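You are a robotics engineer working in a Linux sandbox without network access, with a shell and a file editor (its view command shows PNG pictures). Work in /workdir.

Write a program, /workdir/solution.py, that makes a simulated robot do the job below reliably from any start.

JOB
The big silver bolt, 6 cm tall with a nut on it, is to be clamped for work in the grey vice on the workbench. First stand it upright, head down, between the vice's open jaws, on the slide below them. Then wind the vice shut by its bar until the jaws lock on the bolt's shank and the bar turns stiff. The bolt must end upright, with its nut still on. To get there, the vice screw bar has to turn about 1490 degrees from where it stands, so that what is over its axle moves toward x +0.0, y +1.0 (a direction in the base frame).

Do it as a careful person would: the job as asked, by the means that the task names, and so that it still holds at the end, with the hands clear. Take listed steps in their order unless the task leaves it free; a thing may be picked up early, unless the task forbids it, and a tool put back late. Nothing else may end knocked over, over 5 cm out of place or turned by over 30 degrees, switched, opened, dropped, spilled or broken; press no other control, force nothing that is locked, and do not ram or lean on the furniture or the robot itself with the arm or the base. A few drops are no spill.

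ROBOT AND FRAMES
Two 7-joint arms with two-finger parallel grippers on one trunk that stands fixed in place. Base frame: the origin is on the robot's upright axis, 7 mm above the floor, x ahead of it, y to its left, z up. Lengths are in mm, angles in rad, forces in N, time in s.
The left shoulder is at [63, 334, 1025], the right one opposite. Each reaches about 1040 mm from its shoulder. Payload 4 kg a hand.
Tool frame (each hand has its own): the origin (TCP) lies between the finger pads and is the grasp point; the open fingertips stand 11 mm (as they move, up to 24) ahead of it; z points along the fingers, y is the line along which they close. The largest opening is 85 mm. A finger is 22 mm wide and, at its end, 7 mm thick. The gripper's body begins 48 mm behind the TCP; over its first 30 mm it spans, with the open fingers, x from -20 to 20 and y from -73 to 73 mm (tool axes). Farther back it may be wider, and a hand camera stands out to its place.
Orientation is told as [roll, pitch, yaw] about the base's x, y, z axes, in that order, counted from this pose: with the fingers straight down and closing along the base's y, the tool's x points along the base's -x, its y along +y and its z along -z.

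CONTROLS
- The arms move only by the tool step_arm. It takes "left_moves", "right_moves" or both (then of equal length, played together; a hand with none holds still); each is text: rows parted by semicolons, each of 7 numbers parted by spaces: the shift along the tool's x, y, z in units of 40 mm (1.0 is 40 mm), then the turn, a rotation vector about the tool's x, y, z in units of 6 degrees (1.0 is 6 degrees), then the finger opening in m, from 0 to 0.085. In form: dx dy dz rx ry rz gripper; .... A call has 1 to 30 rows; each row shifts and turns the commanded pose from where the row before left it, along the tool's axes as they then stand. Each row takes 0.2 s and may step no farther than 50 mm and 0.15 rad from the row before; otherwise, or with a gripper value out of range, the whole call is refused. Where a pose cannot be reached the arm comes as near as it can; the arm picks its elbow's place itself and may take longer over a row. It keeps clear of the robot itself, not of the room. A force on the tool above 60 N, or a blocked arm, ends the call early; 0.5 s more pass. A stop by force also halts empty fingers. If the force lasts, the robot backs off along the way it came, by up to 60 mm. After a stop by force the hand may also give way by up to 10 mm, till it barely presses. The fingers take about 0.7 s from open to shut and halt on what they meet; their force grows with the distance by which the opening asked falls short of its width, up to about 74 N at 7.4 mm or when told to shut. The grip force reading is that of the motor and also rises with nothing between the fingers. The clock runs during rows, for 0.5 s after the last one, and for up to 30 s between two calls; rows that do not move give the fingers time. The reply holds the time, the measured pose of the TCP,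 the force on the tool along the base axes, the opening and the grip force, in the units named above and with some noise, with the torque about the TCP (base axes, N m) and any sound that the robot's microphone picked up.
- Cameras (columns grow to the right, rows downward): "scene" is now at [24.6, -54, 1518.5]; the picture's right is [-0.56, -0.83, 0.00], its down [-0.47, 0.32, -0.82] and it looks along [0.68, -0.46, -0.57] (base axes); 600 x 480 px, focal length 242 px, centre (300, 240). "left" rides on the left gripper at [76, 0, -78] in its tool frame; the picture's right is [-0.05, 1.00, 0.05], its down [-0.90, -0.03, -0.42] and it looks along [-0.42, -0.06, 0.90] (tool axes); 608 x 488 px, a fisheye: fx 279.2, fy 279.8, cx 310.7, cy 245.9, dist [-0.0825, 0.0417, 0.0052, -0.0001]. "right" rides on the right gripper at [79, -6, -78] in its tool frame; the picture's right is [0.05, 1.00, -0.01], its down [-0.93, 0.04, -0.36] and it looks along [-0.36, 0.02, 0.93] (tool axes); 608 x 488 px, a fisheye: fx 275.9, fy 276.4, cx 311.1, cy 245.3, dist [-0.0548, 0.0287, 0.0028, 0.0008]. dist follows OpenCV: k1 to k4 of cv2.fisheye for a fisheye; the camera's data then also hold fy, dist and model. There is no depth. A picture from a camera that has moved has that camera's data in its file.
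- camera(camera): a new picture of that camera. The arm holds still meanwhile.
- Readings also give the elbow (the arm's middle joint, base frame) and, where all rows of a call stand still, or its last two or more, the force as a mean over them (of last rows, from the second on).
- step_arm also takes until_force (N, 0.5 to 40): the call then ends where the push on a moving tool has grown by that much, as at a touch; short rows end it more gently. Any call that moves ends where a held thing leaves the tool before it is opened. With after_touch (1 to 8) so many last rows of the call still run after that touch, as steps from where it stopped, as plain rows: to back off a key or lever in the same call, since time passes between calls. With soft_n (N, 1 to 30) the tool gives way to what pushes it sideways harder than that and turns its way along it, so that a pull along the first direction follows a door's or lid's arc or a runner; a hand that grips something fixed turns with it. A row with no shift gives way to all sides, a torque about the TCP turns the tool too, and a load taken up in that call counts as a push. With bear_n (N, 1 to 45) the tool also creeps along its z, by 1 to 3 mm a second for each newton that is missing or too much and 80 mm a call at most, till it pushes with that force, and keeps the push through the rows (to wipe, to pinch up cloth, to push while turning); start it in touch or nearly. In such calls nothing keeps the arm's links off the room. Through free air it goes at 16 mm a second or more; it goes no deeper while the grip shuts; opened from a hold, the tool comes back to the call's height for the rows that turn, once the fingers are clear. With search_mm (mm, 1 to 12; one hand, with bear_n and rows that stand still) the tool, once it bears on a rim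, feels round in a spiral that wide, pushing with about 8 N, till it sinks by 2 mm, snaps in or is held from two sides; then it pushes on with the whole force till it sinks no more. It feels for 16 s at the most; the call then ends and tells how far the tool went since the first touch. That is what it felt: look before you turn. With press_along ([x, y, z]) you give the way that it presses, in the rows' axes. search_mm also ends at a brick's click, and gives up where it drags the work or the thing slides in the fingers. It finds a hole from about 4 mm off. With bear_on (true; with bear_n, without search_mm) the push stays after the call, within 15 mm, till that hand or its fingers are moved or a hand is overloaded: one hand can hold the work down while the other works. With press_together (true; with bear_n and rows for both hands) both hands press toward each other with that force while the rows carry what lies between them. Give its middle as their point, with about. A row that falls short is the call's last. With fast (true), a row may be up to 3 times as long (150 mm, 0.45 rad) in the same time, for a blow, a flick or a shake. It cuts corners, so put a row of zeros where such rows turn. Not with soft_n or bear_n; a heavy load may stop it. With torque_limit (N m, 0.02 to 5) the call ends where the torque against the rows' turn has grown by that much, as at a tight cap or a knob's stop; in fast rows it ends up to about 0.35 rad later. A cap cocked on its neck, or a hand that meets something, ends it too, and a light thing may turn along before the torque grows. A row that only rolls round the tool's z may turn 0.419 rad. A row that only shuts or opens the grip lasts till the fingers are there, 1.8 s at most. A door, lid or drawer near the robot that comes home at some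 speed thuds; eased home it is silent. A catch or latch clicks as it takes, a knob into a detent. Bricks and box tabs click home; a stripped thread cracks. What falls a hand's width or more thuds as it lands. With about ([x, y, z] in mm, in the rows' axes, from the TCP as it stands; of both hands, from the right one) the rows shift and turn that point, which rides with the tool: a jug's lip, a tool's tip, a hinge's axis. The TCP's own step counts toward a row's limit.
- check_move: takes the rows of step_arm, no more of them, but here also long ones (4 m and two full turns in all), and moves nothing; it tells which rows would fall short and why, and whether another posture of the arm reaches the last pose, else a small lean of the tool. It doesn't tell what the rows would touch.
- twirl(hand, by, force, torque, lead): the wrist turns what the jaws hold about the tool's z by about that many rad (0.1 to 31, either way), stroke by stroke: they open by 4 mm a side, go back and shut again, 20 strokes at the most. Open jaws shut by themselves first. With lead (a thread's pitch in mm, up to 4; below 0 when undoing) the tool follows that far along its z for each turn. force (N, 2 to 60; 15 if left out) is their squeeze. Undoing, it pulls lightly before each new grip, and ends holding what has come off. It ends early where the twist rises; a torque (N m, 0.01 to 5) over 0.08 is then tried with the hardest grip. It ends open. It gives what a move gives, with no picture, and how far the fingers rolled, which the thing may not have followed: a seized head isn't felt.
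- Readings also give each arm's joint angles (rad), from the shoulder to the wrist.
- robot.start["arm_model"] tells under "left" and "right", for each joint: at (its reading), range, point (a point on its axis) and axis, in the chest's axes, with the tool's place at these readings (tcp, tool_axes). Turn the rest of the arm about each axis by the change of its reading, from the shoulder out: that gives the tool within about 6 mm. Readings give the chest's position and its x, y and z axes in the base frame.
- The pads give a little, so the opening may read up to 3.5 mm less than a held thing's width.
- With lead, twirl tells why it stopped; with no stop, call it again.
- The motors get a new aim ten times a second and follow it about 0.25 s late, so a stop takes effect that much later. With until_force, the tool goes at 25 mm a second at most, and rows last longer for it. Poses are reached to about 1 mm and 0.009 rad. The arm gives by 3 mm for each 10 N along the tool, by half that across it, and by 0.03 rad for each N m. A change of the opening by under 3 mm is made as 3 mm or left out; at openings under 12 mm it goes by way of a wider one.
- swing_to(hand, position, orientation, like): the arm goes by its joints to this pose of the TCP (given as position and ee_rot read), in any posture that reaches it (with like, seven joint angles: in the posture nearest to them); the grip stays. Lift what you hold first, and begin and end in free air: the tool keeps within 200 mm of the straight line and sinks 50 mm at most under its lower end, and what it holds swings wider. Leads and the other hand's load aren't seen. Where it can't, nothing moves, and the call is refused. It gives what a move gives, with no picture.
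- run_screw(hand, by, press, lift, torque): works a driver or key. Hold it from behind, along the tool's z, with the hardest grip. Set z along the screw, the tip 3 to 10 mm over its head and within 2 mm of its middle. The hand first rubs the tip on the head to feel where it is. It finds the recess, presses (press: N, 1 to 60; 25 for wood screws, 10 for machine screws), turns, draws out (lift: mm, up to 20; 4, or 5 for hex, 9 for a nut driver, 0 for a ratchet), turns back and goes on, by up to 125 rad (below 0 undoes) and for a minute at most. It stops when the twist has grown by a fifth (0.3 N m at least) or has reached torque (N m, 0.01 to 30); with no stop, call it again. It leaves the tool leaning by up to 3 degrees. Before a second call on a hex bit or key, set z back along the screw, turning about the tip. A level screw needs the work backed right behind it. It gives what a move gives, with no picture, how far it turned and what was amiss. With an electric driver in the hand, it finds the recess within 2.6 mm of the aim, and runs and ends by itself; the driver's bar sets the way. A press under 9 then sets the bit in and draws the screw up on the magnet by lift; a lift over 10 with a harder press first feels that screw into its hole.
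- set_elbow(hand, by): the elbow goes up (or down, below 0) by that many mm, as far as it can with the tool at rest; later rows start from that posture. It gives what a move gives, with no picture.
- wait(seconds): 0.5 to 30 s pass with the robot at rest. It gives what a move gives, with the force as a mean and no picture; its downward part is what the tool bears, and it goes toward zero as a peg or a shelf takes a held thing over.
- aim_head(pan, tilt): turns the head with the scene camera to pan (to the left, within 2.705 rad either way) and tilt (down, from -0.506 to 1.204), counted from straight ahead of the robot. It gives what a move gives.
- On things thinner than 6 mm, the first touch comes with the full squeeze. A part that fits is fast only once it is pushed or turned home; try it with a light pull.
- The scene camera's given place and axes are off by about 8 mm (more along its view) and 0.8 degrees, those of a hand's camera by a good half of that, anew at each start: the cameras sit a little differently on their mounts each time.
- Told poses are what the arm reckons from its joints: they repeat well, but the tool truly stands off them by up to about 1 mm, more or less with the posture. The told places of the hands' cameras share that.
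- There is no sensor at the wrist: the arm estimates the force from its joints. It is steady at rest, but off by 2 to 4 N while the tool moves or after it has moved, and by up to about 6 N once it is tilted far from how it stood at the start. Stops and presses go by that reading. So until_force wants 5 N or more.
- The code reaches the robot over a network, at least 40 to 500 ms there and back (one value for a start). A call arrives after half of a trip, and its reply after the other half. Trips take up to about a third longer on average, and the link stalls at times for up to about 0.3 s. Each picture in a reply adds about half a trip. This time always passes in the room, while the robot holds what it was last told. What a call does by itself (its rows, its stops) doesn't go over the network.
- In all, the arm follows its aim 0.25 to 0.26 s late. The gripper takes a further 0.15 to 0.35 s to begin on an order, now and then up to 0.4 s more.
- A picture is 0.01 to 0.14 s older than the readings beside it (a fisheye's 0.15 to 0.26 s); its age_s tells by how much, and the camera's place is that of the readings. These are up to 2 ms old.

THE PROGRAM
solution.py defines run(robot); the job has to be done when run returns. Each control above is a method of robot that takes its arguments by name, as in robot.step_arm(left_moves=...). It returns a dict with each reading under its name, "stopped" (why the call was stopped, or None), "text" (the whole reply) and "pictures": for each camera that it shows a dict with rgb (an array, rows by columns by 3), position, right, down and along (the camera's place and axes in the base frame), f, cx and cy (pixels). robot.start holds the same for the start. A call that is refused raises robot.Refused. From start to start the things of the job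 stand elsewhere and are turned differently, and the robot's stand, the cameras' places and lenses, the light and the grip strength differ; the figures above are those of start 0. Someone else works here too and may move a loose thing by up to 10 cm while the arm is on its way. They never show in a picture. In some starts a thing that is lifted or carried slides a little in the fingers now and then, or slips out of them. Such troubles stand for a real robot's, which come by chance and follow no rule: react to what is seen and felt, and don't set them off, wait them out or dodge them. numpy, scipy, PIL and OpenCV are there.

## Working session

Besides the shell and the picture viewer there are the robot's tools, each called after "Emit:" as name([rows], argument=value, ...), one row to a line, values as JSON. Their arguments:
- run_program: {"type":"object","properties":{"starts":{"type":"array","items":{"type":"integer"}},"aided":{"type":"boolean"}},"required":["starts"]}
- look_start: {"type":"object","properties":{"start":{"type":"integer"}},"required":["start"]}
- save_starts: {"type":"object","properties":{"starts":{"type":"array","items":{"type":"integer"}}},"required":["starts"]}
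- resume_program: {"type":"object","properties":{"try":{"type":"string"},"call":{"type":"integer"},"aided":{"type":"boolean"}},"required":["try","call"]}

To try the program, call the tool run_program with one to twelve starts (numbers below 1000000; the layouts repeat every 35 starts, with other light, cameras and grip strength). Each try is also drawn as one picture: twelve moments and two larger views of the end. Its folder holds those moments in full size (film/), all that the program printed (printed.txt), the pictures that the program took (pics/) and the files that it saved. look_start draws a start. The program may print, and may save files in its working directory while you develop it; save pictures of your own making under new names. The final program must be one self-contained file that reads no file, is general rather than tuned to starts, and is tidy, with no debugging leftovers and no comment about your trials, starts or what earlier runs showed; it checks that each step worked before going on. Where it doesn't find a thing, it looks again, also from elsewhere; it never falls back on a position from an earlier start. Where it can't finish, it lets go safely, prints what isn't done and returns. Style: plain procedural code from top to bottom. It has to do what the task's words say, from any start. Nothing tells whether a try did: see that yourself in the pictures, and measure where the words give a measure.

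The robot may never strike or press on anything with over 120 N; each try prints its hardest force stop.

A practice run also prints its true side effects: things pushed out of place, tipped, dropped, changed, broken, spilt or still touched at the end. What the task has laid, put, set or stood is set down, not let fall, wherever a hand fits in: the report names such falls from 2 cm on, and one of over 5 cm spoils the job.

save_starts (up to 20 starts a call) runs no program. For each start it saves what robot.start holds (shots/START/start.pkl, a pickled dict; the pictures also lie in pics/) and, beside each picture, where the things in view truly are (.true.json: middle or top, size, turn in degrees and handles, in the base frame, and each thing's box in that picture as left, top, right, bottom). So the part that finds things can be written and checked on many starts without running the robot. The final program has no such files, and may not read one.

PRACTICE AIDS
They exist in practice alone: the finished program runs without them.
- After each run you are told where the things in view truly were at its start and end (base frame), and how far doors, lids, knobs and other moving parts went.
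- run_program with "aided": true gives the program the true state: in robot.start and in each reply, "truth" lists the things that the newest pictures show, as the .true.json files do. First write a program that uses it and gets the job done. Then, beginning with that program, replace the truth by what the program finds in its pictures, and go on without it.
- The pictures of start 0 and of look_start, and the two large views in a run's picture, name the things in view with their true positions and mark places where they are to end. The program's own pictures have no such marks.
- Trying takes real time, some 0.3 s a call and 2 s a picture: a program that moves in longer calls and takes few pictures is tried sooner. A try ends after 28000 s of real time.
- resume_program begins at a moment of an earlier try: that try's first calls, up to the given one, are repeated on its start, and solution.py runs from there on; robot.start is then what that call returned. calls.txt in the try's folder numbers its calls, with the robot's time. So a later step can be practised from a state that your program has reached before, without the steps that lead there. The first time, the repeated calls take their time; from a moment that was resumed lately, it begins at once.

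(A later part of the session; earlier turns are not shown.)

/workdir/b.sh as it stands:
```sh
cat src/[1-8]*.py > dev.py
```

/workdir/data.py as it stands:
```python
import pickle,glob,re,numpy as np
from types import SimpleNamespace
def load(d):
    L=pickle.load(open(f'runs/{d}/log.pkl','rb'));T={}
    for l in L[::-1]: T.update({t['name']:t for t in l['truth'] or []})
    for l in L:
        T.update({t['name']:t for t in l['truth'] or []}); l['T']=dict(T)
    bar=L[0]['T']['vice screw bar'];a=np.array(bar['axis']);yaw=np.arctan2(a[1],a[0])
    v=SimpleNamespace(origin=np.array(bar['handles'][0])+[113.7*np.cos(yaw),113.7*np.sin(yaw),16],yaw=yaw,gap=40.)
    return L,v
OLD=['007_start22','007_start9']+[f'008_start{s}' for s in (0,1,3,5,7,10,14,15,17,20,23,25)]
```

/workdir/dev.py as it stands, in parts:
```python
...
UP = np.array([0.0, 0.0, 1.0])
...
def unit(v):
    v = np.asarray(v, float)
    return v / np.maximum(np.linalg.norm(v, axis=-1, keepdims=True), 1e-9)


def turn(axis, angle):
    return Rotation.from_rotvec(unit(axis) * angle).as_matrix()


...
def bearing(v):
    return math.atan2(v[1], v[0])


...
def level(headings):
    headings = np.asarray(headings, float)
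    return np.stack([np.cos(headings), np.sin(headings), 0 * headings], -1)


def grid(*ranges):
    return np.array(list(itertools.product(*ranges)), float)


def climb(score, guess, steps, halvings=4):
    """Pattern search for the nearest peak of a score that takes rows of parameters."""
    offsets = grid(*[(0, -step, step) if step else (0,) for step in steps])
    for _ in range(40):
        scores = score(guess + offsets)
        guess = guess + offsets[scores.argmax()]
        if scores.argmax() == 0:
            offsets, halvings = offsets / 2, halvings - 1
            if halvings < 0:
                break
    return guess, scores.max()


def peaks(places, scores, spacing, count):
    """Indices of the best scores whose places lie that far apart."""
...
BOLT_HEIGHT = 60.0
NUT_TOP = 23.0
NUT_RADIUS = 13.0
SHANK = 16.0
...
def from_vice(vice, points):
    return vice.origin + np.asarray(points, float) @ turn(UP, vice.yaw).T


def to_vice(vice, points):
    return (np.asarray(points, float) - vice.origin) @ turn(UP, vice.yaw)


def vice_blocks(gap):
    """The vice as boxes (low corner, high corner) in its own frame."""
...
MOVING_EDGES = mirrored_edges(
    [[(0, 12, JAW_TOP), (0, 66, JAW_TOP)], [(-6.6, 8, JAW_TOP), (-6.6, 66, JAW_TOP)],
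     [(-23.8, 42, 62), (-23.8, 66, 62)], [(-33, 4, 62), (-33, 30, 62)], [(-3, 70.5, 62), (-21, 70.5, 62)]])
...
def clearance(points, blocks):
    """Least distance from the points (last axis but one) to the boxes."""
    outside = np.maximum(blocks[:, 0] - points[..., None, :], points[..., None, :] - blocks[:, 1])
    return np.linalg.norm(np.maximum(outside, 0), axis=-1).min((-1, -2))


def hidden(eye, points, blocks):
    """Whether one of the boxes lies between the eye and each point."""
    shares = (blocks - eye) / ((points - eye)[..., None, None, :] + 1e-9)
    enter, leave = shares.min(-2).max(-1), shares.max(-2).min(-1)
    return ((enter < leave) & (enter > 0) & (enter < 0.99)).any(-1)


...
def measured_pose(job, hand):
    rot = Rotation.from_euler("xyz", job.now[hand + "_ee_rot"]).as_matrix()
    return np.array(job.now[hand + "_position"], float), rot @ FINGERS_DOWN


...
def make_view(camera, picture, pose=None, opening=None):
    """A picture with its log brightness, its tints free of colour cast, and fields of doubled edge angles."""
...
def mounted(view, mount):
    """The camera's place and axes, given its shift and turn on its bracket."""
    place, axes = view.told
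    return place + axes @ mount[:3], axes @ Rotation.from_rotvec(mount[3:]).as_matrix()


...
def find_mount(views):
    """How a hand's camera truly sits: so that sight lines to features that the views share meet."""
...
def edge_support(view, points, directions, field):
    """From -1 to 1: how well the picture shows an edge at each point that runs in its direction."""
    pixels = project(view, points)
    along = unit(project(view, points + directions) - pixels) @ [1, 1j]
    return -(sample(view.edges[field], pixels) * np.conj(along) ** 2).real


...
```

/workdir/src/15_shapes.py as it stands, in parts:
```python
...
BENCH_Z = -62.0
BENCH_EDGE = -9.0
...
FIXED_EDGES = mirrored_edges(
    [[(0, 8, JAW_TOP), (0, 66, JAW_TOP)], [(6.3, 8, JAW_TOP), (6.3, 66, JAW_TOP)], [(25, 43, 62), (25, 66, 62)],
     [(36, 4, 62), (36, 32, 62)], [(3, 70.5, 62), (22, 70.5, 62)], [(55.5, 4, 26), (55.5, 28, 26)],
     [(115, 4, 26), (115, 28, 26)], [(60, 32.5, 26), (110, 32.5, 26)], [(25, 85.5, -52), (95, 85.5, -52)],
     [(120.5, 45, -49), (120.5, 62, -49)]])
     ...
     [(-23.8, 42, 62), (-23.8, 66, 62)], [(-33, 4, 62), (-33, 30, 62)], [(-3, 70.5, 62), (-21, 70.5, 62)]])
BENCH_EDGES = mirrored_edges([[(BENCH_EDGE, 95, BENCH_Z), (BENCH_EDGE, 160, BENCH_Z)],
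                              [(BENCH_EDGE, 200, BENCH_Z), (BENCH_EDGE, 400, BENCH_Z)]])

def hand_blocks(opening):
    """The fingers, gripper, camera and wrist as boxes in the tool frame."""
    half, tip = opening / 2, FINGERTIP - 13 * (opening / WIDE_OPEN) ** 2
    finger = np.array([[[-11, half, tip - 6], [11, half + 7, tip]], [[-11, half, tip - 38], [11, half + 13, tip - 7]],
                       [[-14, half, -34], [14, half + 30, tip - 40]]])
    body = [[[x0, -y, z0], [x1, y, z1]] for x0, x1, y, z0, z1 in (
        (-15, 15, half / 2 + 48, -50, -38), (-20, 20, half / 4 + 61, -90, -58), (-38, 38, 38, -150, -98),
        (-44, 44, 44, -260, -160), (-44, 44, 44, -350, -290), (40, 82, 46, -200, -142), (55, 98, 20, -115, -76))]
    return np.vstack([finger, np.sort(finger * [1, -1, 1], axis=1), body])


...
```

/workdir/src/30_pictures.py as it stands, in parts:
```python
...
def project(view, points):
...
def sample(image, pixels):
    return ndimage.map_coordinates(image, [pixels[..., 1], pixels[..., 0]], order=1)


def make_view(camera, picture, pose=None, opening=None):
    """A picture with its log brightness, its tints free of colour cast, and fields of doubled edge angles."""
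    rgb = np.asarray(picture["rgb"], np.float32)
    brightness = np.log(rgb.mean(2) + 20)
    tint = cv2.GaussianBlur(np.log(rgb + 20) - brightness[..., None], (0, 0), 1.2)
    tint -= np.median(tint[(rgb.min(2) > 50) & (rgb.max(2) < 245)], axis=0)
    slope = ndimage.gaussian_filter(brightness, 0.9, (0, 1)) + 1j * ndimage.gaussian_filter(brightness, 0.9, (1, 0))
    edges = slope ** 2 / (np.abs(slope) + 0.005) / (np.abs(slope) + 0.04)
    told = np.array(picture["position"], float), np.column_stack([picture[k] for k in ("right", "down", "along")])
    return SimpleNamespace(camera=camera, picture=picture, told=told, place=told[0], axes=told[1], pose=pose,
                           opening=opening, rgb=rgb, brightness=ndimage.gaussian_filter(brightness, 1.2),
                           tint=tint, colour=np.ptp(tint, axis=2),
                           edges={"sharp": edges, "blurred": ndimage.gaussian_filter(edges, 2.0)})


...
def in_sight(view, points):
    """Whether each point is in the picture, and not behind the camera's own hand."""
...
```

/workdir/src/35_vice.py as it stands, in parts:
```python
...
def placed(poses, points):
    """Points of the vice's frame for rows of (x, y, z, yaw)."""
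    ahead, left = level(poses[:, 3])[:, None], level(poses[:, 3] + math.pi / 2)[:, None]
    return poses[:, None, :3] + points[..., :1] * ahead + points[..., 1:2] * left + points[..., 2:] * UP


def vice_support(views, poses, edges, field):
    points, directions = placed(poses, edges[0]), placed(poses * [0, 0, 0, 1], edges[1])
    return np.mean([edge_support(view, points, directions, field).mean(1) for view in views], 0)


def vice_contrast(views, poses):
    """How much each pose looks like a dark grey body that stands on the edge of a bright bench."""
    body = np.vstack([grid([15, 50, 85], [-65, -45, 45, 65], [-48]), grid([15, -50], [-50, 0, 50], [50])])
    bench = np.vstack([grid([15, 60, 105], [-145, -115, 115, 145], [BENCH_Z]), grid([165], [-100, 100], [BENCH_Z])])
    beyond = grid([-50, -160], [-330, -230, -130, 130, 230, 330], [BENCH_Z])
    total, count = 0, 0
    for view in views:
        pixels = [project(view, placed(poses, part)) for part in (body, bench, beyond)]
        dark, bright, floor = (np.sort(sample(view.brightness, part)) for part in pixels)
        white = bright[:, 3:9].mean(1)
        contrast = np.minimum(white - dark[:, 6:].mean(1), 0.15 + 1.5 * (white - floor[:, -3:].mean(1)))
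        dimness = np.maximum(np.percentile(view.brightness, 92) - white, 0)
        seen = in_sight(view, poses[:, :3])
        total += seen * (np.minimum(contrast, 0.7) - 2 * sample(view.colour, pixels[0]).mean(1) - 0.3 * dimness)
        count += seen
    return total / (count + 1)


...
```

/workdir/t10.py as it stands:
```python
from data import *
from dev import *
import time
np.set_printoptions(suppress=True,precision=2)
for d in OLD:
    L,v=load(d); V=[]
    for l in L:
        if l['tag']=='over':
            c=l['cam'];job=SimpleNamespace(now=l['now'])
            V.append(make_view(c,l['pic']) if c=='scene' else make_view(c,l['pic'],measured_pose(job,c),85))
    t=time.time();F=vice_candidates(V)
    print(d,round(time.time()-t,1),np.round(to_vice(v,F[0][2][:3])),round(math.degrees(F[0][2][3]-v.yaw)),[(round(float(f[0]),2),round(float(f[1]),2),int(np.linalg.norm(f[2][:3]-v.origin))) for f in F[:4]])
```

View /workdir/v/a.png

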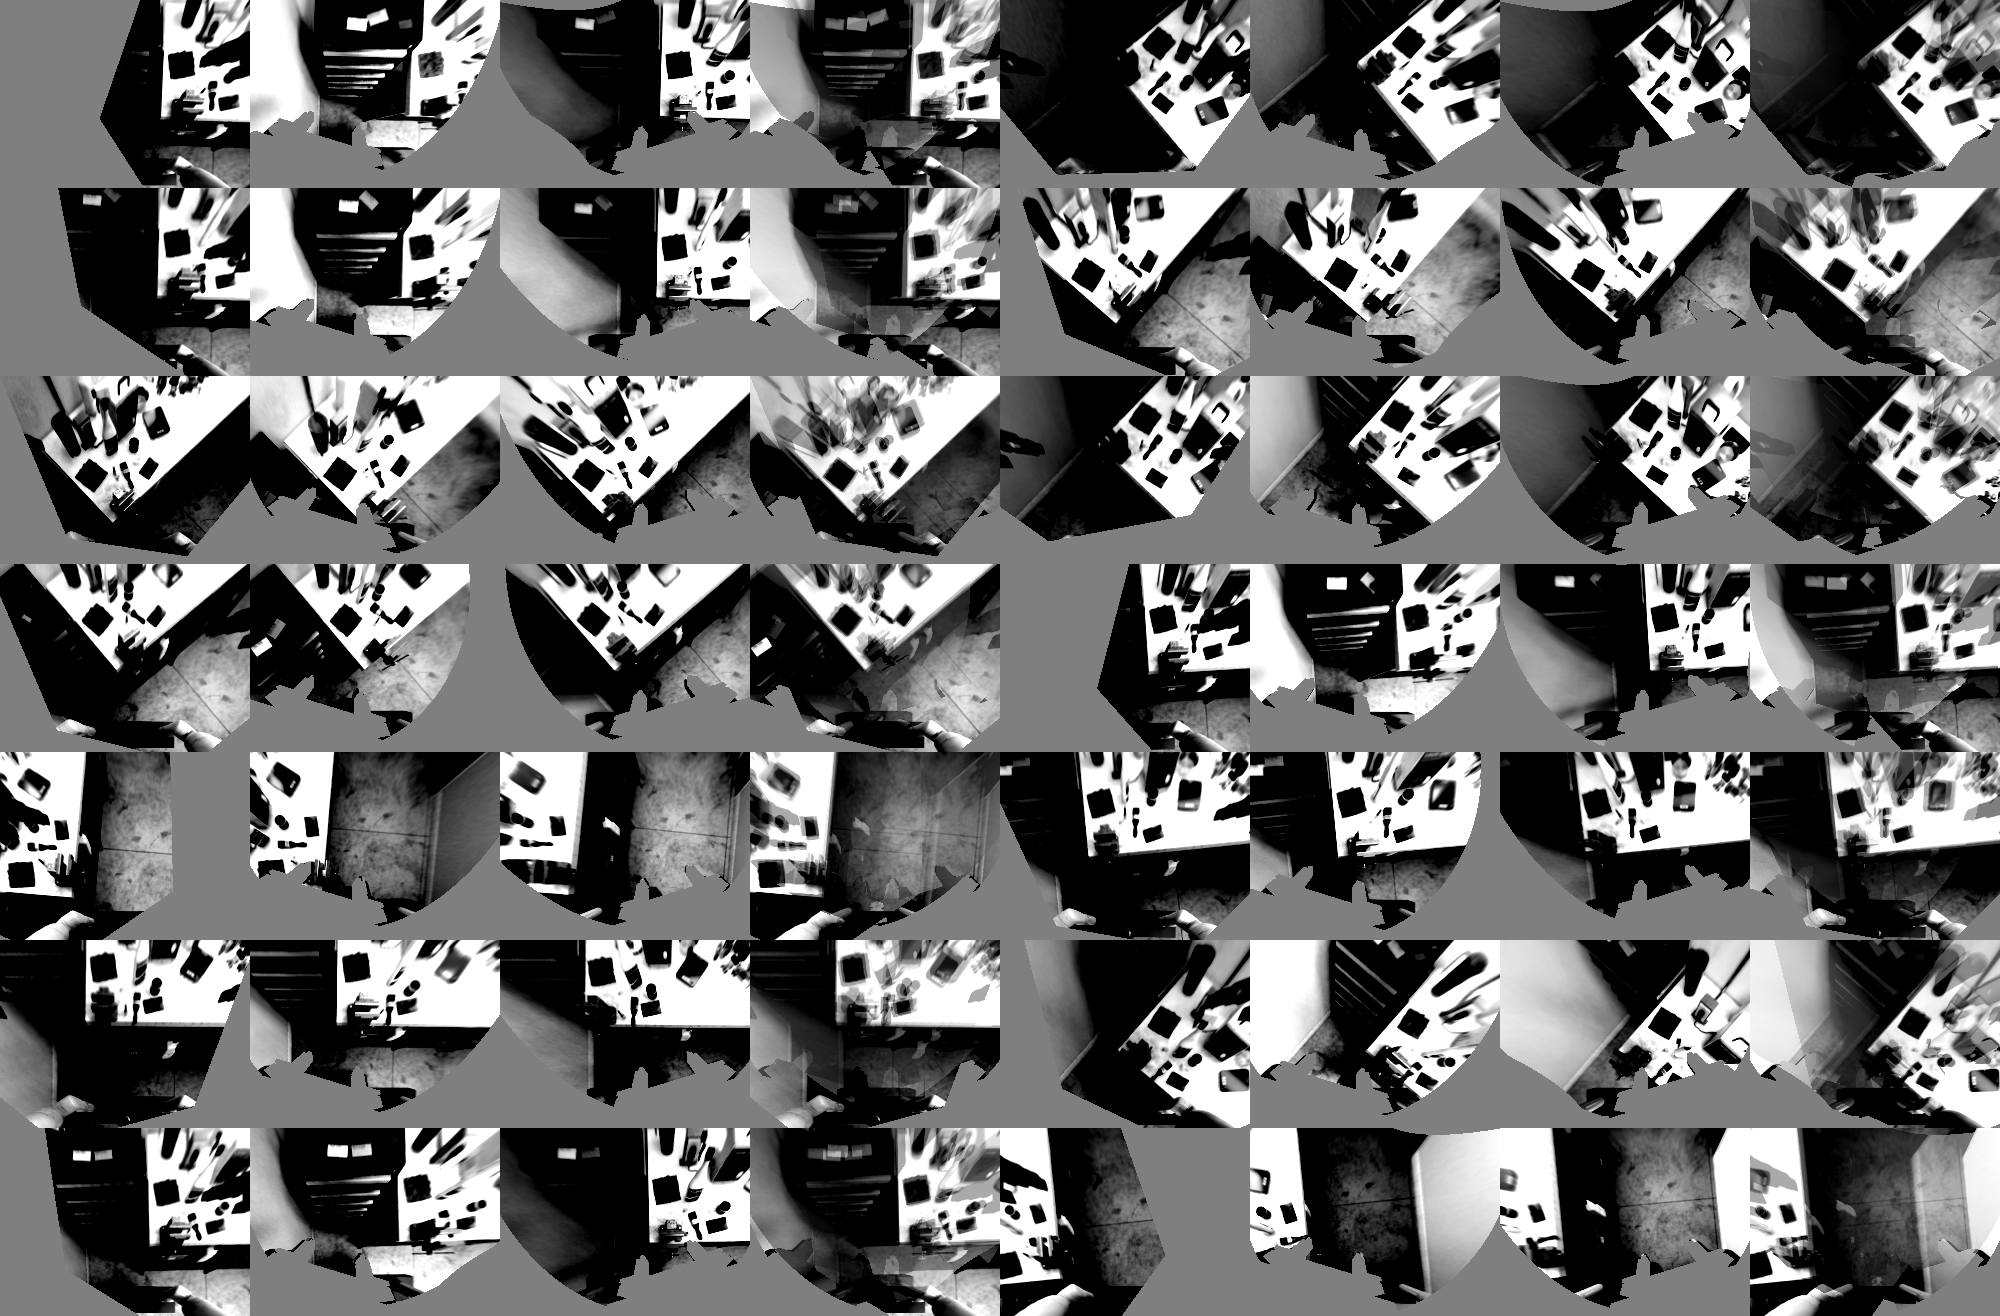

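```bash
cd /workdir && python - <<'EOF'
s=open('src/30_pictures.py').read()
s=s.replace('''    slope = ndimage''','''    colour = np.ptp(tint, axis=2)
    white = 1.25 + (brightness - np.percentile(brightness, 95)) / 0.55 - 3 * np.maximum(colour - 0.1, 0)
    slope = ndimage''').replace('colour=np.ptp(tint, axis=2),','colour=colour, white=np.clip(white, 0, 1),')
open('src/30_pictures.py','w').write(s)
s=open('src/15_shapes.py').read()
a=s.index('BENCH_EDGES =');b=s.index('\n\n\ndef hand_blocks');s=s[:a-1]+s[b:]
open('src/15_shapes.py','w').write(s)
s=open('src/35_vice.py').read()
a=s.index('def vice_contrast')
s=s[:a]+'''def bench_edge_contrast(views, lines):
    """For rows of (distance, height, yaw): along how much of that line white bench lies behind it, but not before."""
    poses = np.column_stack([lines[:, :1] * level(lines[:, 2])[:, :2], lines[:, 1:]])
    total = 0
    for view in views:
        behind, before = (project(view, placed(poses, grid([BENCH_EDGE + side], range(-1000, 1001, 50), [BENCH_Z])))
                          for side in (14, -14))
        step = np.clip(sample(view.brightness, behind) - sample(view.brightness, before), -0.4, 0.4)
        total += (step * sample(view.white, behind) * (sample(view.brightness, before) > 0)).mean(1)
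    return total


def vice_candidates(views):
    """Rough poses of dark grey things with a vice's edges on the bench's rim, the likeliest first."""
    lines = grid(range(100, 1000, 12), range(880, 961, 20), np.radians(np.arange(-120, 120, 1.5)))
    scores = np.concatenate([bench_edge_contrast(views, part) for part in np.array_split(lines, 10)])
    poses, rims = [], []
    for index in peaks(lines * [1, 0, 600], scores, 150, 3):
        (distance, height, yaw), rim = climb(lambda rows: bench_edge_contrast(views, rows), lines[index], [6, 10, 0.01])
        places = grid(distance + np.arange(-15, 21, 5), range(-900, 901, 5), height + np.array([-10, 0, 10])) @ turn(UP, yaw).T
        poses.extend([*place, yaw] for place in places if np.linalg.norm(place[:2]) < 1050)
        rims.extend([rim] * (len(poses) - len(rims)))
    poses = np.array(poses).reshape(-1, 4)
    base = placed(poses, grid([10, 35, 60, 85], [-70, -50, 50, 70], [-48]))
    beside = placed(poses, grid([10, 35, 60, 85], [-140, -110, 110, 140], [BENCH_Z]))
    a=b=0
    for view in views:
        seen = in_sight(view, poses[:, :3])
        a += seen * (sample(view.white, project(view, beside)) - sample(view.white + 2 * view.colour, project(view, base))).mean(1)/3
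        b += seen * vice_support([view], poses, FIXED_EDGES, "sharp")/3
    scores = a+2*b
    return [(a[i],b[i],poses[i],rims[i]) for i in peaks(poses[:, :2], scores, 100, 4)]


'''
open('src/35_vice.py','w').write(s)
s=open('t10.py').read().replace("round(float(f[1]),2),","round(float(f[1]),2),round(float(f[3]),2),")
open('t10.py','w').write(s)
EOF
sh b.sh; python t10.py
```

```text
007_start22 3.4 [  9.  -4. -19.] -1 [(0.38, 0.21, 0.27, 21), (0.1, 0.14, 0.33, 410), (0.11, 0.09, 0.27, 116), (0.24, 0.01, 0.33, 148)]
007_start9 3.0 [ 3.  7. -3.] 1 [(0.37, 0.33, 0.46, 8), (0.35, 0.25, 0.19, 588), (0.23, 0.31, 0.22, 631), (0.17, 0.11, 0.19, 240)]
008_start0 3.7 [-9.  0. 24.] -1 [(0.32, 0.25, 0.33, 25), (0.11, 0.08, 0.28, 150), (-0.02, 0.09, 0.33, 337), (-0.08, 0.12, 0.33, 321)]
008_start1 3.3 [ 2. 13.  4.] -2 [(0.36, 0.39, 0.38, 13), (0.19, 0.07, 0.44, 416), (0.14, 0.06, 0.21, 384), (0.18, 0.04, 0.44, 156)]
008_start3 3.6 [-1. -6. -1.] 0 [(0.21, 0.33, 0.45, 6), (0.27, 0.11, 0.21, 620), (0.08, 0.09, 0.4, 404), (0.03, 0.08, 0.45, 269)]
008_start5 3.3 [ 445. -445.   -6.] 21 [(0.34, 0.22, 0.17, 629), (0.35, 0.19, 0.42, 75), (0.05, 0.18, 0.17, 273), (0.1, 0.13, 0.17, 859)]
008_start7 3.7 [ 4. 15.  4.] -1 [(0.49, 0.25, 0.28, 15), (0.11, 0.14, 0.35, 403), (0.15, 0.04, 0.22, 115), (0.13, 0.05, 0.35, 162)]
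008_start10 3.2 [  7.   1. -10.] -1 [(0.44, 0.37, 0.34, 12), (0.05, 0.15, 0.3, 380), (0.15, 0.07, 0.3, 164), (0.01, 0.09, 0.34, 281)]
008_start14 3.8 [-15.  18.   7.] -1 [(0.49, 0.19, 0.33, 24), (-0.03, 0.14, 0.26, 256), (0.03, 0.1, 0.26, 346), (0.14, 0.05, 0.26, 182)]
008_start15 3.5 [ -2. -10.   0.] 0 [(0.4, 0.34, 0.62, 10), (-0.04, 0.19, 0.62, 255), (-0.09, 0.2, 0.23, 340), (0.12, 0.08, 0.23, 144)]
008_start17 3.4 [-37.  -4.  34.] 0 [(0.36, 0.25, 0.57, 50), (0.3, 0.17, 0.49, 89), (-0.07, 0.17, 0.57, 255), (-0.23, 0.23, 0.49, 267)]
008_start20 3.7 [ 11.   8. -15.] 0 [(0.46, 0.21, 0.24, 19), (0.2, 0.04, 0.22, 654), (0.08, 0.08, 0.2, 353), (0.02, 0.07, 0.24, 278)]
008_start23 3.5 [  8.  -8. -25.] 2 [(0.46, 0.25, 0.33, 27), (0.12, 0.12, 0.34, 423), (0.09, 0.11, 0.18, 150), (0.05, 0.12, 0.18, 321)]
008_start25 3.3 [ 26.  -5. -33.] -1 [(0.35, 0.17, 0.27, 42), (0.05, 0.11, 0.27, 112), (0.12, 0.05, 0.27, 247), (-0.01, 0.11, 0.21, 177)]
```

```bash
cd /workdir && python - <<'EOF'
s=open('src/35_vice.py').read()
a=s.index('def vice_candidates')
s=s[:a]+'''def vice_candidates(views):
    """Rough poses of dark grey things with a vice's edges on the bench's rim, the likeliest first."""
    lines = grid(range(100, 1000, 12), range(860, 981, 20), np.radians(np.arange(-120, 120, 1.5)))
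    scores = in_parts(lambda rows: bench_edge_contrast(views, rows), lines)
    poses, rims = [], []
    for index in peaks(lines * [1, 0, 600], scores, 150, 3):
        (distance, height, yaw), rim = climb(lambda rows: bench_edge_contrast(views, rows), lines[index], [6, 10, 0.01])
        places = ([distance, 0, height] + grid(range(-30, 31, 5), range(-900, 901, 5), range(-30, 31, 10))) @ turn(UP, yaw).T
        poses.extend([*place, yaw] for place in places if np.linalg.norm(place[:2]) < 1050)
        rims.extend([rim] * (len(poses) - len(rims)))

    def likeness(rows):
        base = placed(rows, grid([10, 50, 90], [-70, -50, 50, 70], [-48]))
        beside = placed(rows, grid([10, 50, 90], [-140, -110, 110, 140], [BENCH_Z]))
        return sum(in_sight(view, rows[:, :3]) * (
            sample(view.white, project(view, beside)).mean(1)
            - sample(view.white + 2 * view.colour, project(view, base)).mean(1)
            + 2 * vice_support([view], rows, FIXED_EDGES, "sharp")) for view in views)

    poses = np.array(poses)
    scores = in_parts(likeness, poses) * np.sqrt(np.maximum(rims, 0))
    print('cand', np.round(scores[peaks(poses[:, :2], scores, 150, 3)], 2))  #DBG
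    return poses[peaks(poses[:, :2], scores, 150, 3)]


def measure_gap(views, vice, gaps):
    """The likeliest of these openings of the jaws, and how well the pictures bear it out."""
    poses = np.array([[*from_vice(vice, [-gap, 0, 0]), vice.yaw] for gap in gaps])
    support = vice_support(views, poses, MOVING_EDGES, "sharp")
    return gaps[support.argmax()], support.max()


def fit_vice(views, rough):
    """The vice whose edges best fit close views, near a rough pose. None if it isn't there."""
    shifts = grid(range(-24, 25, 3), range(-24, 25, 4), range(-24, 25, 6)) @ turn(UP, rough[3]).T
    poses = rough + np.array([[*shift, yaw] for shift in shifts for yaw in (-0.04, 0, 0.04)])
    scores = vice_support(views, poses, FIXED_EDGES, "blurred")
    fits = [climb(lambda rows: vice_support(views, rows, FIXED_EDGES, "sharp"), poses[index], [1, 1, 2, 0.012])
            for index in peaks(poses[:, :3], scores, 5, 5)]
    pose, support = max(fits, key=lambda fit: fit[1])
    vice = SimpleNamespace(origin=pose[:3], yaw=pose[3])
    vice.gap, jaw_support = measure_gap(views, vice, np.arange(5, 85, 0.25))
    print('fit', round(support, 2), round(jaw_support, 2), np.round(pose - rough, 2))  #DBG
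    return vice if min(support, jaw_support) > 0.3 else None


'''
open('src/35_vice.py','w').write(s)
s=open('src/10_base.py').read()
s=s.replace('''def climb(''','''def in_parts(score, rows):
    return np.concatenate([score(rows[first:first + 4000]) for first in range(0, len(rows), 4000)])


def climb(''')
open('src/10_base.py','w').write(s)
EOF
sh b.sh; cat >> data.py <<'EOF'
def views_of(L,tags,mount=None):
    import dev
    V=[]
    for l in L:
        if l['tag'] in tags.split(','):
            c=l['cam'];job=SimpleNamespace(now=l['now'])
            w=dev.make_view(c,l['pic']) if c=='scene' else dev.make_view(c,l['pic'],dev.measured_pose(job,c),l['now'][c+'_opening'])
            if mount is not None: w.place,w.axes=dev.mounted(w,mount[c] if isinstance(mount,dict) else mount)
            w.T=l.get('T'); V.append(w)
    return V
EOF
cat > t10.py <<'EOF'
from data import *
from dev import *
import time
np.set_printoptions(suppress=True,precision=1)
M={}
for d in OLD:
    L,v=load(d); V=views_of(L,'over')
    t=time.time();F=vice_candidates(V)
    e=lambda p:(to_vice(v,p[:3]),round(math.degrees(p[3]-v.yaw),1))
    S=views_of(L,'survey');M[d]=m=find_mount(S);S=views_of(L,'survey',m)
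    f=fit_vice(S,F[0])
    print(d,round(time.time()-t,1),*e(F[0]),f and (*e([*f.origin,f.yaw]),f.gap))
pickle.dump(M,open('mounts.pkl','wb'))
EOF
python t10.py | paste - - -
```

```text
cand [1.7 0.7 0.6]	fit 0.54 0.44 [-3.1  8.6 -1.1  0. ]	007_start22 9.4 [ 3.5 -9.4  1.1] -0.7 (array([ 0.1, -0.9,  0. ]), -0.4, np.float64(40.75))
cand [2.1 1.2 0.8]	fit 0.45 0.46 [-6.7 -3.4  2.4 -0. ]	007_start9 8.0 [ 3.3  6.7 -3.4] 1.0 (array([ 1.6, -0.6, -1. ]), -0.2, np.float64(40.25))
cand [1.6 0.5 0.4]	fit 0.5 0.44 [ 18.5  -4.2 -31.9   0. ]	008_start0 9.5 [-18.7   5.5  34.4] -0.6 (array([-0.1,  1.6,  2.5]), 0.0, np.float64(41.75))
cand [2.1 0.7 0.7]	fit 0.23 0.28 [ 3.1 -1.7 -0.6  0. ]	008_start1 9.1 [ 2.1 13.   4.2] -1.9 None
cand [1.7 0.6 0.5]	fit 0.53 0.57 [1.4 1.4 0.6 0. ]	008_start3 9.6 [-1.3 -0.9 -1.2] -0.5 (array([ 0.7, -0.9, -0.6]), 0.4, np.float64(40.25))
cand [1.6 1.2 0.5]	fit 0.15 0.11 [-34.8  -0.9 -20.5   0. ]	008_start5 9.1 [ 21.2  23.2 -25.5] -1.3 None
cand [1.5 0.7 0.5]	fit 0.46 0.51 [ 23.4   5.8 -12.4   0. ]	008_start7 10.0 [-21.2  10.2  13.6] -1.3 (array([ 0.3, -0.6,  1.2]), -0.4, np.float64(42.25))
cand [2.2 0.6 0.5]	fit 0.53 0.43 [-6.5 -0.9 11.   0. ]	008_start10 9.1 [  7.4   0.9 -10. ] -0.9 (array([0.9, 0.4, 1. ]), 0.2, np.float64(41.25))
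cand [1.8 0.5 0.5]	fit 0.53 0.48 [ 8.  -0.3 11.5  0. ]	008_start14 10.2 [  0.    7.6 -12.6] -0.5 (array([ 0.4, -0.3, -1.1]), 0.7, np.float64(39.25))
cand [2.7 0.8 0.5]	fit 0.53 0.55 [ 0.2 10.4 -1.2  0. ]	008_start15 10.5 [ -1.9 -10.3   0.1] -0.4 (array([-0.5,  0. , -1.1]), 0.0, np.float64(39.25))
cand [2.5 0.8 0.5]	fit 0.43 0.48 [  3.1  -3.5 -14.   -0. ]	008_start17 10.0 [-3.4  3.9 16.1] 0.6 (array([-0.3,  0.4,  2.1]), 0.2, np.float64(42.5))
cand [1.4 0.4 0.3]	fit 0.44 0.46 [-2.6 -3.1  6.8 -0. ]	008_start20 11.1 [ 0.6  2.7 -4.8] 0.3 (array([ 0.7, -1.3,  2. ]), -0.1, np.float64(42.5))
cand [1.6 0.6 0.4]	fit 0.23 0.19 [ -2.7   5.6 -10.2  -0. ]	008_start23 11.0 [ 2.8 -2.8 -5.1] 1.8 None
cand [1.2 0.3 0.3]	fit 0.16 0.2 [-22.8  -4.   26.    0.1]	008_start25 10.3 [ 11.3  -4.4 -13.1] -0.6 None
```

```bash
cd /workdir && cat > t12.py <<'EOF'
from data import *
from dev import *
np.set_printoptions(suppress=True,precision=2)
M=pickle.load(open('mounts.pkl','rb'))
for d in OLD:
    L,v=load(d);m2=find_mount(views_of(L,'survey,high,lost'))
    for m in (M[d],m2):
        S=views_of(L,'survey',m)
        p,s=climb(lambda r:vice_support(S,r,FIXED_EDGES,'sharp'),np.r_[v.origin,v.yaw],[1,1,2,.012])
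        print(d,m[:3],np.degrees(m[3:]),to_vice(v,p[:3]),round(s,2),np.array([vice_support([w],p[None],FIXED_EDGES,'sharp')[0] for w in S]))
EOF
python t12.py
```

```text
007_start22 [ 1.93  1.28 -2.46] [-0.46  0.01  0.25] [ 0.09 -0.81  0.  ] 0.54 [0.51 0.52 0.58 0.55 0.52]
007_start22 [ 1.88  0.98 -0.57] [-0.45  0.03  0.25] [ 0.14 -0.5  -0.5 ] 0.55 [0.53 0.52 0.59 0.58 0.53]
007_start9 [ 2.57 -1.22  2.17] [-0.    0.33  0.09] [ 1.65 -0.55 -1.  ] 0.45 [0.41 0.57 0.46 0.46 0.38]
007_start9 [ 2.59 -1.23  1.5 ] [-0.03  0.33  0.16] [ 1.74 -0.54 -0.88] 0.45 [0.41 0.56 0.45 0.46 0.38]
008_start0 [ -1.53   2.19 -18.32] [-0.09 -0.4   0.26] [-0.16  1.68  2.5 ] 0.5 [0.46 0.43 0.51 0.55 0.53]
008_start0 [ -1.7    1.39 -13.04] [-0.12 -0.36  0.14] [ 0.16  1.38 -0.12] 0.54 [0.51 0.49 0.55 0.58 0.56]
008_start1 [  0.81   5.41 -39.2 ] [-0.36  0.26  0.25] [ 0.74  5.4  -1.62] 0.17 [0.12 0.18 0.24 0.12 0.18]
008_start1 [-0.92 -2.4   3.11] [-0.37  0.25  0.34] [-0.38  0.25  0.  ] 0.54 [0.56 0.49 0.61 0.57 0.49]
008_start3 [-1.08  0.18  3.75] [-0.45  0.09 -0.35] [ 0.68 -0.91 -0.62] 0.53 [0.53 0.46 0.59 0.53 0.5 ]
008_start3 [-0.97  0.09  2.92] [-0.51  0.04 -0.31] [ 0.86 -0.91 -0.75] 0.52 [0.53 0.47 0.6  0.52 0.49]
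008_start5 [ -15.91   22.98 -188.94] [-0.26 -0.12 -0.32] [ 4.33 -2.83  3.38] 0.08 [0.07 0.03 0.11 0.09 0.09]
008_start5 [-7.17  1.36  5.07] [-0.26 -0.11 -0.26] [0.27 0.92 1.12] 0.48 [0.45 0.56 0.45 0.49 0.46]
008_start7 [ 5.93 -2.53 -3.33] [-0.15  0.22  0.32] [ 0.35 -0.55  1.25] 0.46 [0.46 0.51 0.52 0.44 0.36]
008_start7 [ 5.57 -3.73  2.45] [-0.15  0.22  0.31] [ 0.41 -0.68 -0.5 ] 0.49 [0.49 0.53 0.54 0.47 0.4 ]
008_start10 [ 0.15 -0.65  0.94] [-0.36  0.22 -0.32] [0.83 0.33 1.  ] 0.53 [0.52 0.46 0.54 0.56 0.56]
008_start10 [ 0.14 -1.49  4.34] [-0.36  0.22 -0.34] [ 0.89  0.2  -0.12] 0.54 [0.54 0.46 0.55 0.57 0.57]
008_start14 [-4.82  3.19  3.39] [-0.44  0.16 -0.07] [ 0.4  -0.28 -1.  ] 0.53 [0.53 0.42 0.55 0.56 0.55]
008_start14 [-4.87  4.26 -1.48] [-0.38  0.13  0.03] [0.37 0.1  0.62] 0.54 [0.54 0.44 0.6  0.55 0.58]
008_start15 [-4.52 -0.5   4.93] [-0.54 -0.16 -0.44] [-0.5  -0.01 -1.12] 0.53 [0.55 0.56 0.55 0.54 0.46]
008_start15 [-4.63  0.52 -0.34] [-0.62 -0.15 -0.58] [-0.77 -0.17  0.75] 0.56 [0.6  0.59 0.59 0.53 0.48]
008_start17 [-1.81  0.53  2.42] [-0.73 -0.02  0.21] [-0.26  0.31  2.12] 0.43 [0.47 0.46 0.37 0.48 0.37]
008_start17 [-1.43 -0.57 10.07] [-0.73 -0.02  0.17] [ 0.18  0.5  -0.5 ] 0.5 [0.52 0.54 0.44 0.53 0.44]
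008_start20 [ 4.41  1.49 -8.25] [ 0.29  0.   -0.06] [ 0.72 -1.2   2.  ] 0.44 [0.5  0.41 0.47 0.51 0.32]
008_start20 [ 4.1  -0.15  0.69] [ 0.28  0.   -0.02] [ 0.46 -1.09 -0.88] 0.5 [0.56 0.47 0.52 0.61 0.35]
008_start23 [ 1.51 -7.15 34.45] [-0.09 -0.3  -0.06] [-3.66 -1.74 -1.  ] 0.2 [0.23 0.21 0.18 0.22 0.17]
008_start23 [ 1.75 -1.13  2.85] [-0.16 -0.37  0.04] [ 0.38  0.24 -1.  ] 0.51 [0.55 0.5  0.52 0.56 0.42]
008_start25 [   4.88   33.73 -111.51] [-0.46  0.03  0.13] [1.25 4.15 1.87] 0.09 [0.1  0.1  0.09 0.09 0.06]
008_start25 [-1.55  4.1   1.78] [-0.57 -0.1   0.38] [0.07 2.13 0.75] 0.54 [0.54 0.63 0.41 0.58 0.53]
```

```bash
cd /workdir && cat > src/40_bolt.py <<'EOF'
# ---------------------------------------------------------------- finding the bolt

# A bolt's pose is (x, y, z, heading, tilt) in the vice's frame: the middle of its bare shank,
# and the way from head to tip.
SHANK_MIDDLE = (NUT_TOP + BOLT_HEIGHT) / 2
RIM = np.radians(range(15, 360, 30))
SIDES = (-math.pi / 2, math.pi / 2)
# Height, radius, angle from the side that faces the camera, whether the outline runs round the bolt there, weight.
OUTLINE = np.vstack([grid(range(28, 58, 7), [SHANK / 2], SIDES, [0], [7]),
                     grid([4, 11, 19], [NUT_RADIUS], SIDES, [0], [4]),
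                     grid([BOLT_HEIGHT], [SHANK / 2 - 0.5], RIM, [1], [4]),
                     grid([NUT_TOP], [NUT_RADIUS - 0.5], RIM, [1], [2]),
                     grid([0], [NUT_RADIUS], RIM[np.cos(RIM) > 0], [1], [3])])


def bolt_axes(poses):
    return level(poses[..., 3]) * np.sin(poses[..., 4:]) + UP * np.cos(poses[..., 4:])


def bolt_support(views, vice, poses, field):
    """How well the views that can see each pose show a bolt's outline there."""
    middles, axes = from_vice(vice, poses[:, None, :3]), bolt_axes(poses[:, None]) @ turn(UP, vice.yaw).T
    height, radius, angle, on_rim, weight = OUTLINE.T[..., None]
    total, count = 0, 0
    for view in views:
        toward = unit(view.place - middles)
        side = unit(np.cross(axes, toward))
        outward = np.cos(angle) * np.cross(side, axes) + np.sin(angle) * side
        directions = np.where(on_rim, np.cross(axes, outward), axes)
        points = middles + (height - SHANK_MIDDLE) * axes + radius * outward
        shares = weight[:, 0] * np.sqrt(1.001 - (directions * toward).sum(2) ** 2)
        seen = in_sight(view, middles[:, 0]) & ~hidden(to_vice(vice, view.place), poses[:, :3], vice_blocks(vice.gap))
        total += seen * (shares * edge_support(view, points, directions, field)).sum(1) / shares.sum(1)
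        count += seen
    return total / (0.7 * count + 0.3 * len(views))


def shank_contrast(views, vice, places):
    """How much the shank's width round each place is darker than its surroundings, and free of colour."""
    middles, total = from_vice(vice, places[:, None]), 0
    for view in views:
        ring = level(RIM[::2]) @ view.axes.T
        inner, outer = project(view, middles + 5 * ring), project(view, middles + 20 * ring)
        darker = np.sort(sample(view.brightness, outer))[:, 2] - np.sort(sample(view.brightness, inner))[:, 1]
        total += np.clip(darker, -0.1, 0.4) - np.maximum(sample(view.colour, inner).mean(1) - 0.15, 0)
    return total


def fit_bolt(views, vice, pose):
    lying = pose[4] > 0
    steps = [1.5, 1.5, 1.5 * lying, 0.1 * lying, 0.1 * lying]
    return climb(lambda rows: bolt_support(views, vice, rows, "sharp"), pose, steps, 3)


def bolt_candidates(views, vice, centre, reach):
    """Poses, with their support, of what may be the bolt standing or lying on the bench, the likeliest first."""
    spots = np.asarray(centre)[:2] + grid(*[np.arange(-reach, reach + 1, 3)] * 2)
    spots = spots[spots[:, 0] > BENCH_EDGE - 25]
    found = []
    for height, ways in ((SHANK_MIDDLE, [(0, 0)]), (NUT_RADIUS - 1, grid(np.radians(range(0, 360, 15)), [math.pi / 2]))):
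        places = np.column_stack([spots, np.full(len(spots), BENCH_Z + height)])
        places = places[clearance(places[:, None] * [1, 1, 0] + BENCH_Z * UP, vice_blocks(vice.gap)) > 3]
        places = places[np.argsort(-in_parts(lambda rows: shank_contrast(views, vice, rows), places))[:12000 // len(ways)]]
        poses = np.array([[*place, *way] for place in places for way in ways])
        scores = in_parts(lambda rows: bolt_support(views, vice, rows, "blurred"), poses)
        found += [fit_bolt(views, vice, poses[index])
                  for index in peaks(np.hstack([poses[:, :3], 10 * bolt_axes(poses)]), scores, 12, 4)]
    return sorted(found, key=lambda fit: -fit[1])


EOF
sh b.sh; cat > t13.py <<'EOF'
from data import *
from dev import *
import time,os
np.set_printoptions(suppress=True,precision=1)
if not os.path.exists('m2.pkl'): pickle.dump({d:find_mount(views_of(load(d)[0],'survey,high,lost')) for d in OLD},open('m2.pkl','wb'))
M=pickle.load(open('m2.pkl','rb'))
def true_bolt(T,v):
    b=np.array(T['axle bolt']['centre']);a=unit(b-T['axle nut']['centre']) if T['axle bolt']['tilt']>5 else UP
    return to_vice(v,b+11.5*a),a@turn(UP,v.yaw)
for d in OLD:
    L,v=load(d)
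    for tag in ('survey','lost'):
        S=views_of(L,tag,M[d])
        if not S: continue
        b,a=true_bolt(S[-1].T,v);t=time.time()
        F=bolt_candidates(S,v,[200,-80],260)
        print(d,tag,round(time.time()-t,1),b,F[0][0][:3]-b,round(math.degrees(math.acos(min(1,bolt_axes(F[0][0])@a)))),[(round(float(s),2),int(np.linalg.norm(p[:3]-b)),'L' if p[4] else 'S') for p,s in F[:4]])
EOF
python t13.py
```

```text
007_start22 survey 3.6 [ 165.3 -130.7  -20.5] [244.2 -75.4 -25.9] 91 [(0.43, 256, 'L'), (0.43, 256, 'L'), (0.34, 0, 'S'), (0.33, 246, 'L')]
007_start22 lost 2.2 [ 218.9 -100.   -50. ] [ 188.9 -105.8    4.9] 81 [(0.47, 216, 'L'), (0.41, 215, 'L'), (0.37, 217, 'L'), (0.34, 180, 'L')]
007_start9 survey 3.3 [214.7 -92.9 -20.5] [ 0.6 -1.4  0. ] 0 [(0.44, 1, 'S'), (0.44, 1, 'S'), (0.39, 219, 'L'), (0.34, 235, 'L')]
008_start0 survey 3.7 [169.3 -99.4 -20.5] [-0.   0.3  0. ] 0 [(0.33, 0, 'S'), (0.33, 60, 'L'), (0.32, 205, 'L'), (0.29, 74, 'L')]
008_start0 lost 2.1 [ 167.5 -105.4  -20.5] [0.7 0.1 0. ] 0 [(0.37, 0, 'S'), (0.34, 214, 'L'), (0.34, 82, 'L'), (0.3, 87, 'L')]
008_start1 survey 3.5 [197.7 -16.3 -20.5] [-1.6 -0.  -0. ] 0 [(0.37, 1, 'S'), (0.36, 256, 'L'), (0.3, 236, 'L'), (0.28, 281, 'L')]
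008_start3 survey 3.6 [ 275.1 -121.9  -20.5] [-2.4  0.5  0. ] 0 [(0.33, 2, 'S'), (0.33, 2, 'S'), (0.31, 188, 'L'), (0.26, 222, 'L')]
008_start3 lost 2.0 [265.  -65.5 -50. ] [ 0.9 -1.9 -3. ] 3 [(0.51, 3, 'L'), (0.51, 3, 'L'), (0.49, 5, 'L'), (0.3, 141, 'L')]
008_start5 survey 3.6 [ 190.  -114.9  -20.5] [1.8 0.5 0. ] 0 [(0.43, 1, 'S'), (0.31, 208, 'L'), (0.27, 71, 'L'), (0.26, 12, 'S')]
008_start5 lost 2.1 [ 190.1 -112.1  -20.5] [0.  0.1 0. ] 0 [(0.36, 0, 'S'), (0.32, 204, 'L'), (0.32, 246, 'L'), (0.26, 250, 'L')]
008_start7 survey 3.7 [ 212.1 -129.9  -20.5] [-0.6 -0.1  0. ] 0 [(0.39, 0, 'S'), (0.39, 0, 'S'), (0.32, 211, 'L'), (0.31, 137, 'L')]
008_start10 survey 3.5 [ 278.6 -139.7  -20.5] [172.3  -0.8 -24.4] 95 [(0.41, 174, 'L'), (0.39, 2, 'S'), (0.39, 2, 'S'), (0.39, 2, 'S')]
008_start10 lost 2.3 [ 278.6 -139.7  -20.5] [172.3   0.6 -23.5] 90 [(0.49, 173, 'L'), (0.43, 155, 'L'), (0.42, 0, 'S'), (0.37, 169, 'L')]
008_start14 survey 3.5 [216.9 -69.6 -20.5] [ 0.4 -0.2  0. ] 0 [(0.4, 0, 'S'), (0.39, 276, 'L'), (0.37, 277, 'L'), (0.31, 153, 'L')]
008_start14 lost 2.1 [145.9 -56.8 -51.9] [-0.5 -0.3  0.7] 2 [(0.5, 0, 'L'), (0.45, 1, 'L'), (0.32, 146, 'L'), (0.29, 240, 'L')]
008_start15 survey 3.5 [ 263.5 -154.6  -20.5] [-1.6 -0.3 -0. ] 0 [(0.46, 1, 'S'), (0.46, 1, 'S'), (0.32, 80, 'L'), (0.31, 221, 'L')]
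008_start15 lost 2.1 [ 378.2 -125.7  -50. ] [-1.   0.4 -2.8] 2 [(0.36, 2, 'L'), (0.33, 205, 'L'), (0.29, 9, 'L'), (0.28, 192, 'L')]
008_start17 survey 3.5 [  41.3 -146.9  -20.5] [ 0.4 -0.9  0. ] 0 [(0.33, 0, 'S'), (0.33, 330, 'L'), (0.32, 148, 'L'), (0.3, 144, 'L')]
008_start17 lost 2.1 [-16.3 -99.8 -56.5] [0.2 1.1 1.4] 4 [(0.45, 1, 'L'), (0.42, 337, 'L'), (0.36, 350, 'L'), (0.34, 328, 'L')]
008_start20 survey 3.5 [137.8 -45.1 -20.5] [  16.3 -192.1  -35.1] 66 [(0.33, 196, 'L'), (0.32, 162, 'L'), (0.32, 192, 'L'), (0.28, 155, 'L')]
008_start23 survey 3.5 [  47.9 -119.3  -20.5] [254.5 -14.5 -25. ] 96 [(0.36, 256, 'L'), (0.33, 309, 'L'), (0.31, 130, 'L'), (0.3, 147, 'L')]
008_start25 survey 3.3 [208.7 -21.  -20.5] [ 0.3  0.5 -0. ] 0 [(0.33, 0, 'S'), (0.3, 113, 'L'), (0.3, 133, 'L'), (0.28, 270, 'L')]
008_start25 lost 2.0 [208.7 -21.  -20.5] [-0.2  1.2 -0. ] 0 [(0.36, 1, 'S'), (0.34, 125, 'L'), (0.33, 126, 'L'), (0.27, 131, 'L')]
```

```bash
cd /workdir && cat > t14.py <<'EOF'
from data import *
from dev import *
import dev,time,os
np.set_printoptions(suppress=True,precision=2,linewidth=200)
M=pickle.load(open('m2.pkl','rb'))
def true_bolt(T,v):
    b=np.array(T['axle bolt']['centre']);a=unit(b-T['axle nut']['centre']) if T['axle bolt']['tilt']>5 else UP
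    return to_vice(v,b+11.5*a),a@turn(UP,v.yaw)
O=OUTLINE.copy()
parts=[O[:10:2],O[1:10:2],O[10:16],O[16:28],O[28:40],O[40:],grid([68,76,-10,-18],[8],SIDES,[0],[1])]
def feats(S,v,p):
    f=[]
    for q in parts:
        dev.OUTLINE=q; f.append(bolt_support(S,v,p[None],'sharp')[0])
    dev.OUTLINE=O; f[:2]=sorted(f[:2])
    a=turn(UP,v.yaw)@bolt_axes(p);m=from_vice(v,p[:3]);c=[]
    for w in S:
        if not in_sight(w,m[None])[0] or hidden(to_vice(v,w.place),p[None,:3],vice_blocks(40))[0]: continue
        side=unit(np.cross(a,w.place-m))
        sh=project(w,m+grid([-10,0,10],[-5,5])@[a,side]);nu=project(w,m+grid([-22,-27],[-10,-7,7,10])@[a,side]);ar=project(w,m+grid([-25,0],[-24,24])@[a,side])
        yel=lambda u:np.median(sample(w.tint[...,0]/2+w.tint[...,1]/2-w.tint[...,2],u)); red=lambda u:np.median(sample(w.tint[...,0]-w.tint[...,1],u))
        c.append([sample(w.colour,sh).mean(),yel(nu),yel(nu)-yel(sh),red(nu),sample(w.white,ar).mean()])
    return np.r_[f,shank_contrast(S,v,p[None,:3])[0]/len(S),np.mean(c,0) if c else np.zeros(5)]
if __name__=='__main__':
  R=[]
  for d in OLD:
    L,v=load(d)
    for tag in ('survey','lost'):
        S=views_of(L,tag,M[d])
        if not S: continue
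        b,a=true_bolt(S[-1].T,v)
        p,s=fit_bolt(S,v,np.r_[b,bearing(a),math.acos(a[2])]);R.append((1,s,feats(S,v,p)));print(d[4:],tag,round(s,2),R[-1][2])
        for p,s in bolt_candidates(S,v,[200,-80],260):
            if np.linalg.norm(p[:3]-b)>30: R.append((0,s,feats(S,v,p)))
  F=np.array([r[2] for r in R if not r[0] and r[1]>.27]);print(len(F));print(np.percentile(F,[5,25,50,75,95],axis=0))
EOF
python t14.py
```

```text
start22 survey 0.34 [ 0.29  0.7   0.34  0.28  0.06  0.45 -0.04  0.4   0.03  0.04  0.05 -0.01  0.99]
start22 lost 0.37 [ 0.52  0.53  0.38  0.27  0.15  0.27 -0.13  0.4   0.05  0.04  0.04 -0.03  0.91]
start9 survey 0.44 [ 0.48  0.73  0.43  0.36  0.13  0.54 -0.09  0.4   0.03  0.05  0.07 -0.02  0.93]
start0 survey 0.33 [ 0.38  0.55  0.19  0.36  0.07  0.38 -0.07  0.4   0.04  0.01  0.04 -0.    0.85]
start0 lost 0.37 [ 0.45  0.52  0.29  0.4   0.11  0.38 -0.04  0.32  0.05  0.01  0.04 -0.01  0.74]
start1 survey 0.39 [ 0.54  0.65  0.24  0.39  0.16  0.24 -0.02  0.4   0.03  0.04  0.04 -0.01  0.92]
start3 survey 0.33 [ 0.47  0.64  0.46  0.08  0.02  0.38 -0.05  0.32  0.03  0.06  0.07 -0.02  1.  ]
start3 lost 0.51 [ 0.78  0.79  0.42  0.27  0.34  0.17 -0.01  0.4   0.03  0.06  0.07 -0.02  1.  ]
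start5 survey 0.43 [ 0.49  0.69  0.5   0.36  0.05  0.57 -0.07  0.4   0.05  0.03  0.04 -0.04  0.88]
start5 lost 0.36 [ 0.19  0.62  0.42  0.38  0.1   0.49 -0.06  0.4   0.05  0.02  0.04 -0.04  0.92]
start7 survey 0.39 [ 0.58  0.72  0.32  0.28 -0.03  0.44 -0.09  0.4   0.03  0.05  0.05 -0.01  0.94]
start10 survey 0.39 [ 0.52  0.72  0.49  0.17  0.09  0.45 -0.03  0.32  0.04  0.05  0.07 -0.02  0.87]
start10 lost 0.42 [ 0.49  0.69  0.51  0.28  0.11  0.6  -0.1   0.4   0.03  0.04  0.06 -0.02  0.89]
start14 survey 0.4 [ 0.42  0.73  0.47  0.32  0.04  0.47  0.    0.4   0.03  0.04  0.05 -0.02  0.92]
start14 lost 0.5 [ 0.74  0.8   0.14  0.39  0.27  0.26 -0.01  0.4   0.03  0.07  0.07 -0.02  0.63]
start15 survey 0.46 [ 0.67  0.78  0.59  0.25  0.05  0.45  0.01  0.4   0.03  0.06  0.07 -0.02  0.91]
start15 lost 0.36 [ 0.27  0.55  0.43  0.3   0.22  0.51 -0.24  0.28  0.03  0.05  0.06 -0.03  0.61]
start17 survey 0.33 [ 0.35  0.46  0.17  0.44  0.08  0.31 -0.07  0.4   0.04 -0.01  0.01  0.02  0.89]
start17 lost 0.44 [ 0.64  0.68  0.4   0.16  0.23  0.38  0.01  0.4   0.03  0.04  0.04 -0.01  0.52]
start20 survey 0.26 [ 0.29  0.42  0.15  0.41 -0.    0.06  0.04  0.34  0.03  0.02  0.03 -0.01  0.75]
start23 survey 0.28 [ 0.46  0.48  0.08  0.25  0.11  0.41 -0.02  0.33  0.04  0.    0.02 -0.01  0.94]
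start25 survey 0.36 [ 0.43  0.65  0.45  0.27  0.11  0.23 -0.13  0.4   0.05  0.06  0.05 -0.03  0.91]
start25 lost 0.38 [ 0.4   0.55  0.31  0.41  0.21  0.32 -0.12  0.4   0.05  0.03  0.02 -0.03  0.94]
69
[[-0.02  0.57  0.08 -0.03 -0.43 -0.34 -0.12  0.13  0.03 -0.27 -0.18 -0.16  0.38]
 [ 0.07  0.68  0.22  0.2  -0.22 -0.11 -0.05  0.21  0.13 -0.22 -0.13 -0.13  0.5 ]
 [ 0.17  0.75  0.3   0.35 -0.16  0.08  0.01  0.3   0.16  0.05 -0.04 -0.06  0.5 ]
 [ 0.61  0.81  0.38  0.47 -0.07  0.22  0.15  0.38  0.22  0.11  0.01  0.07  0.51]
 [ 0.68  0.85  0.7   0.57  0.11  0.38  0.3   0.4   0.34  0.15  0.1   0.32  0.74]]
```

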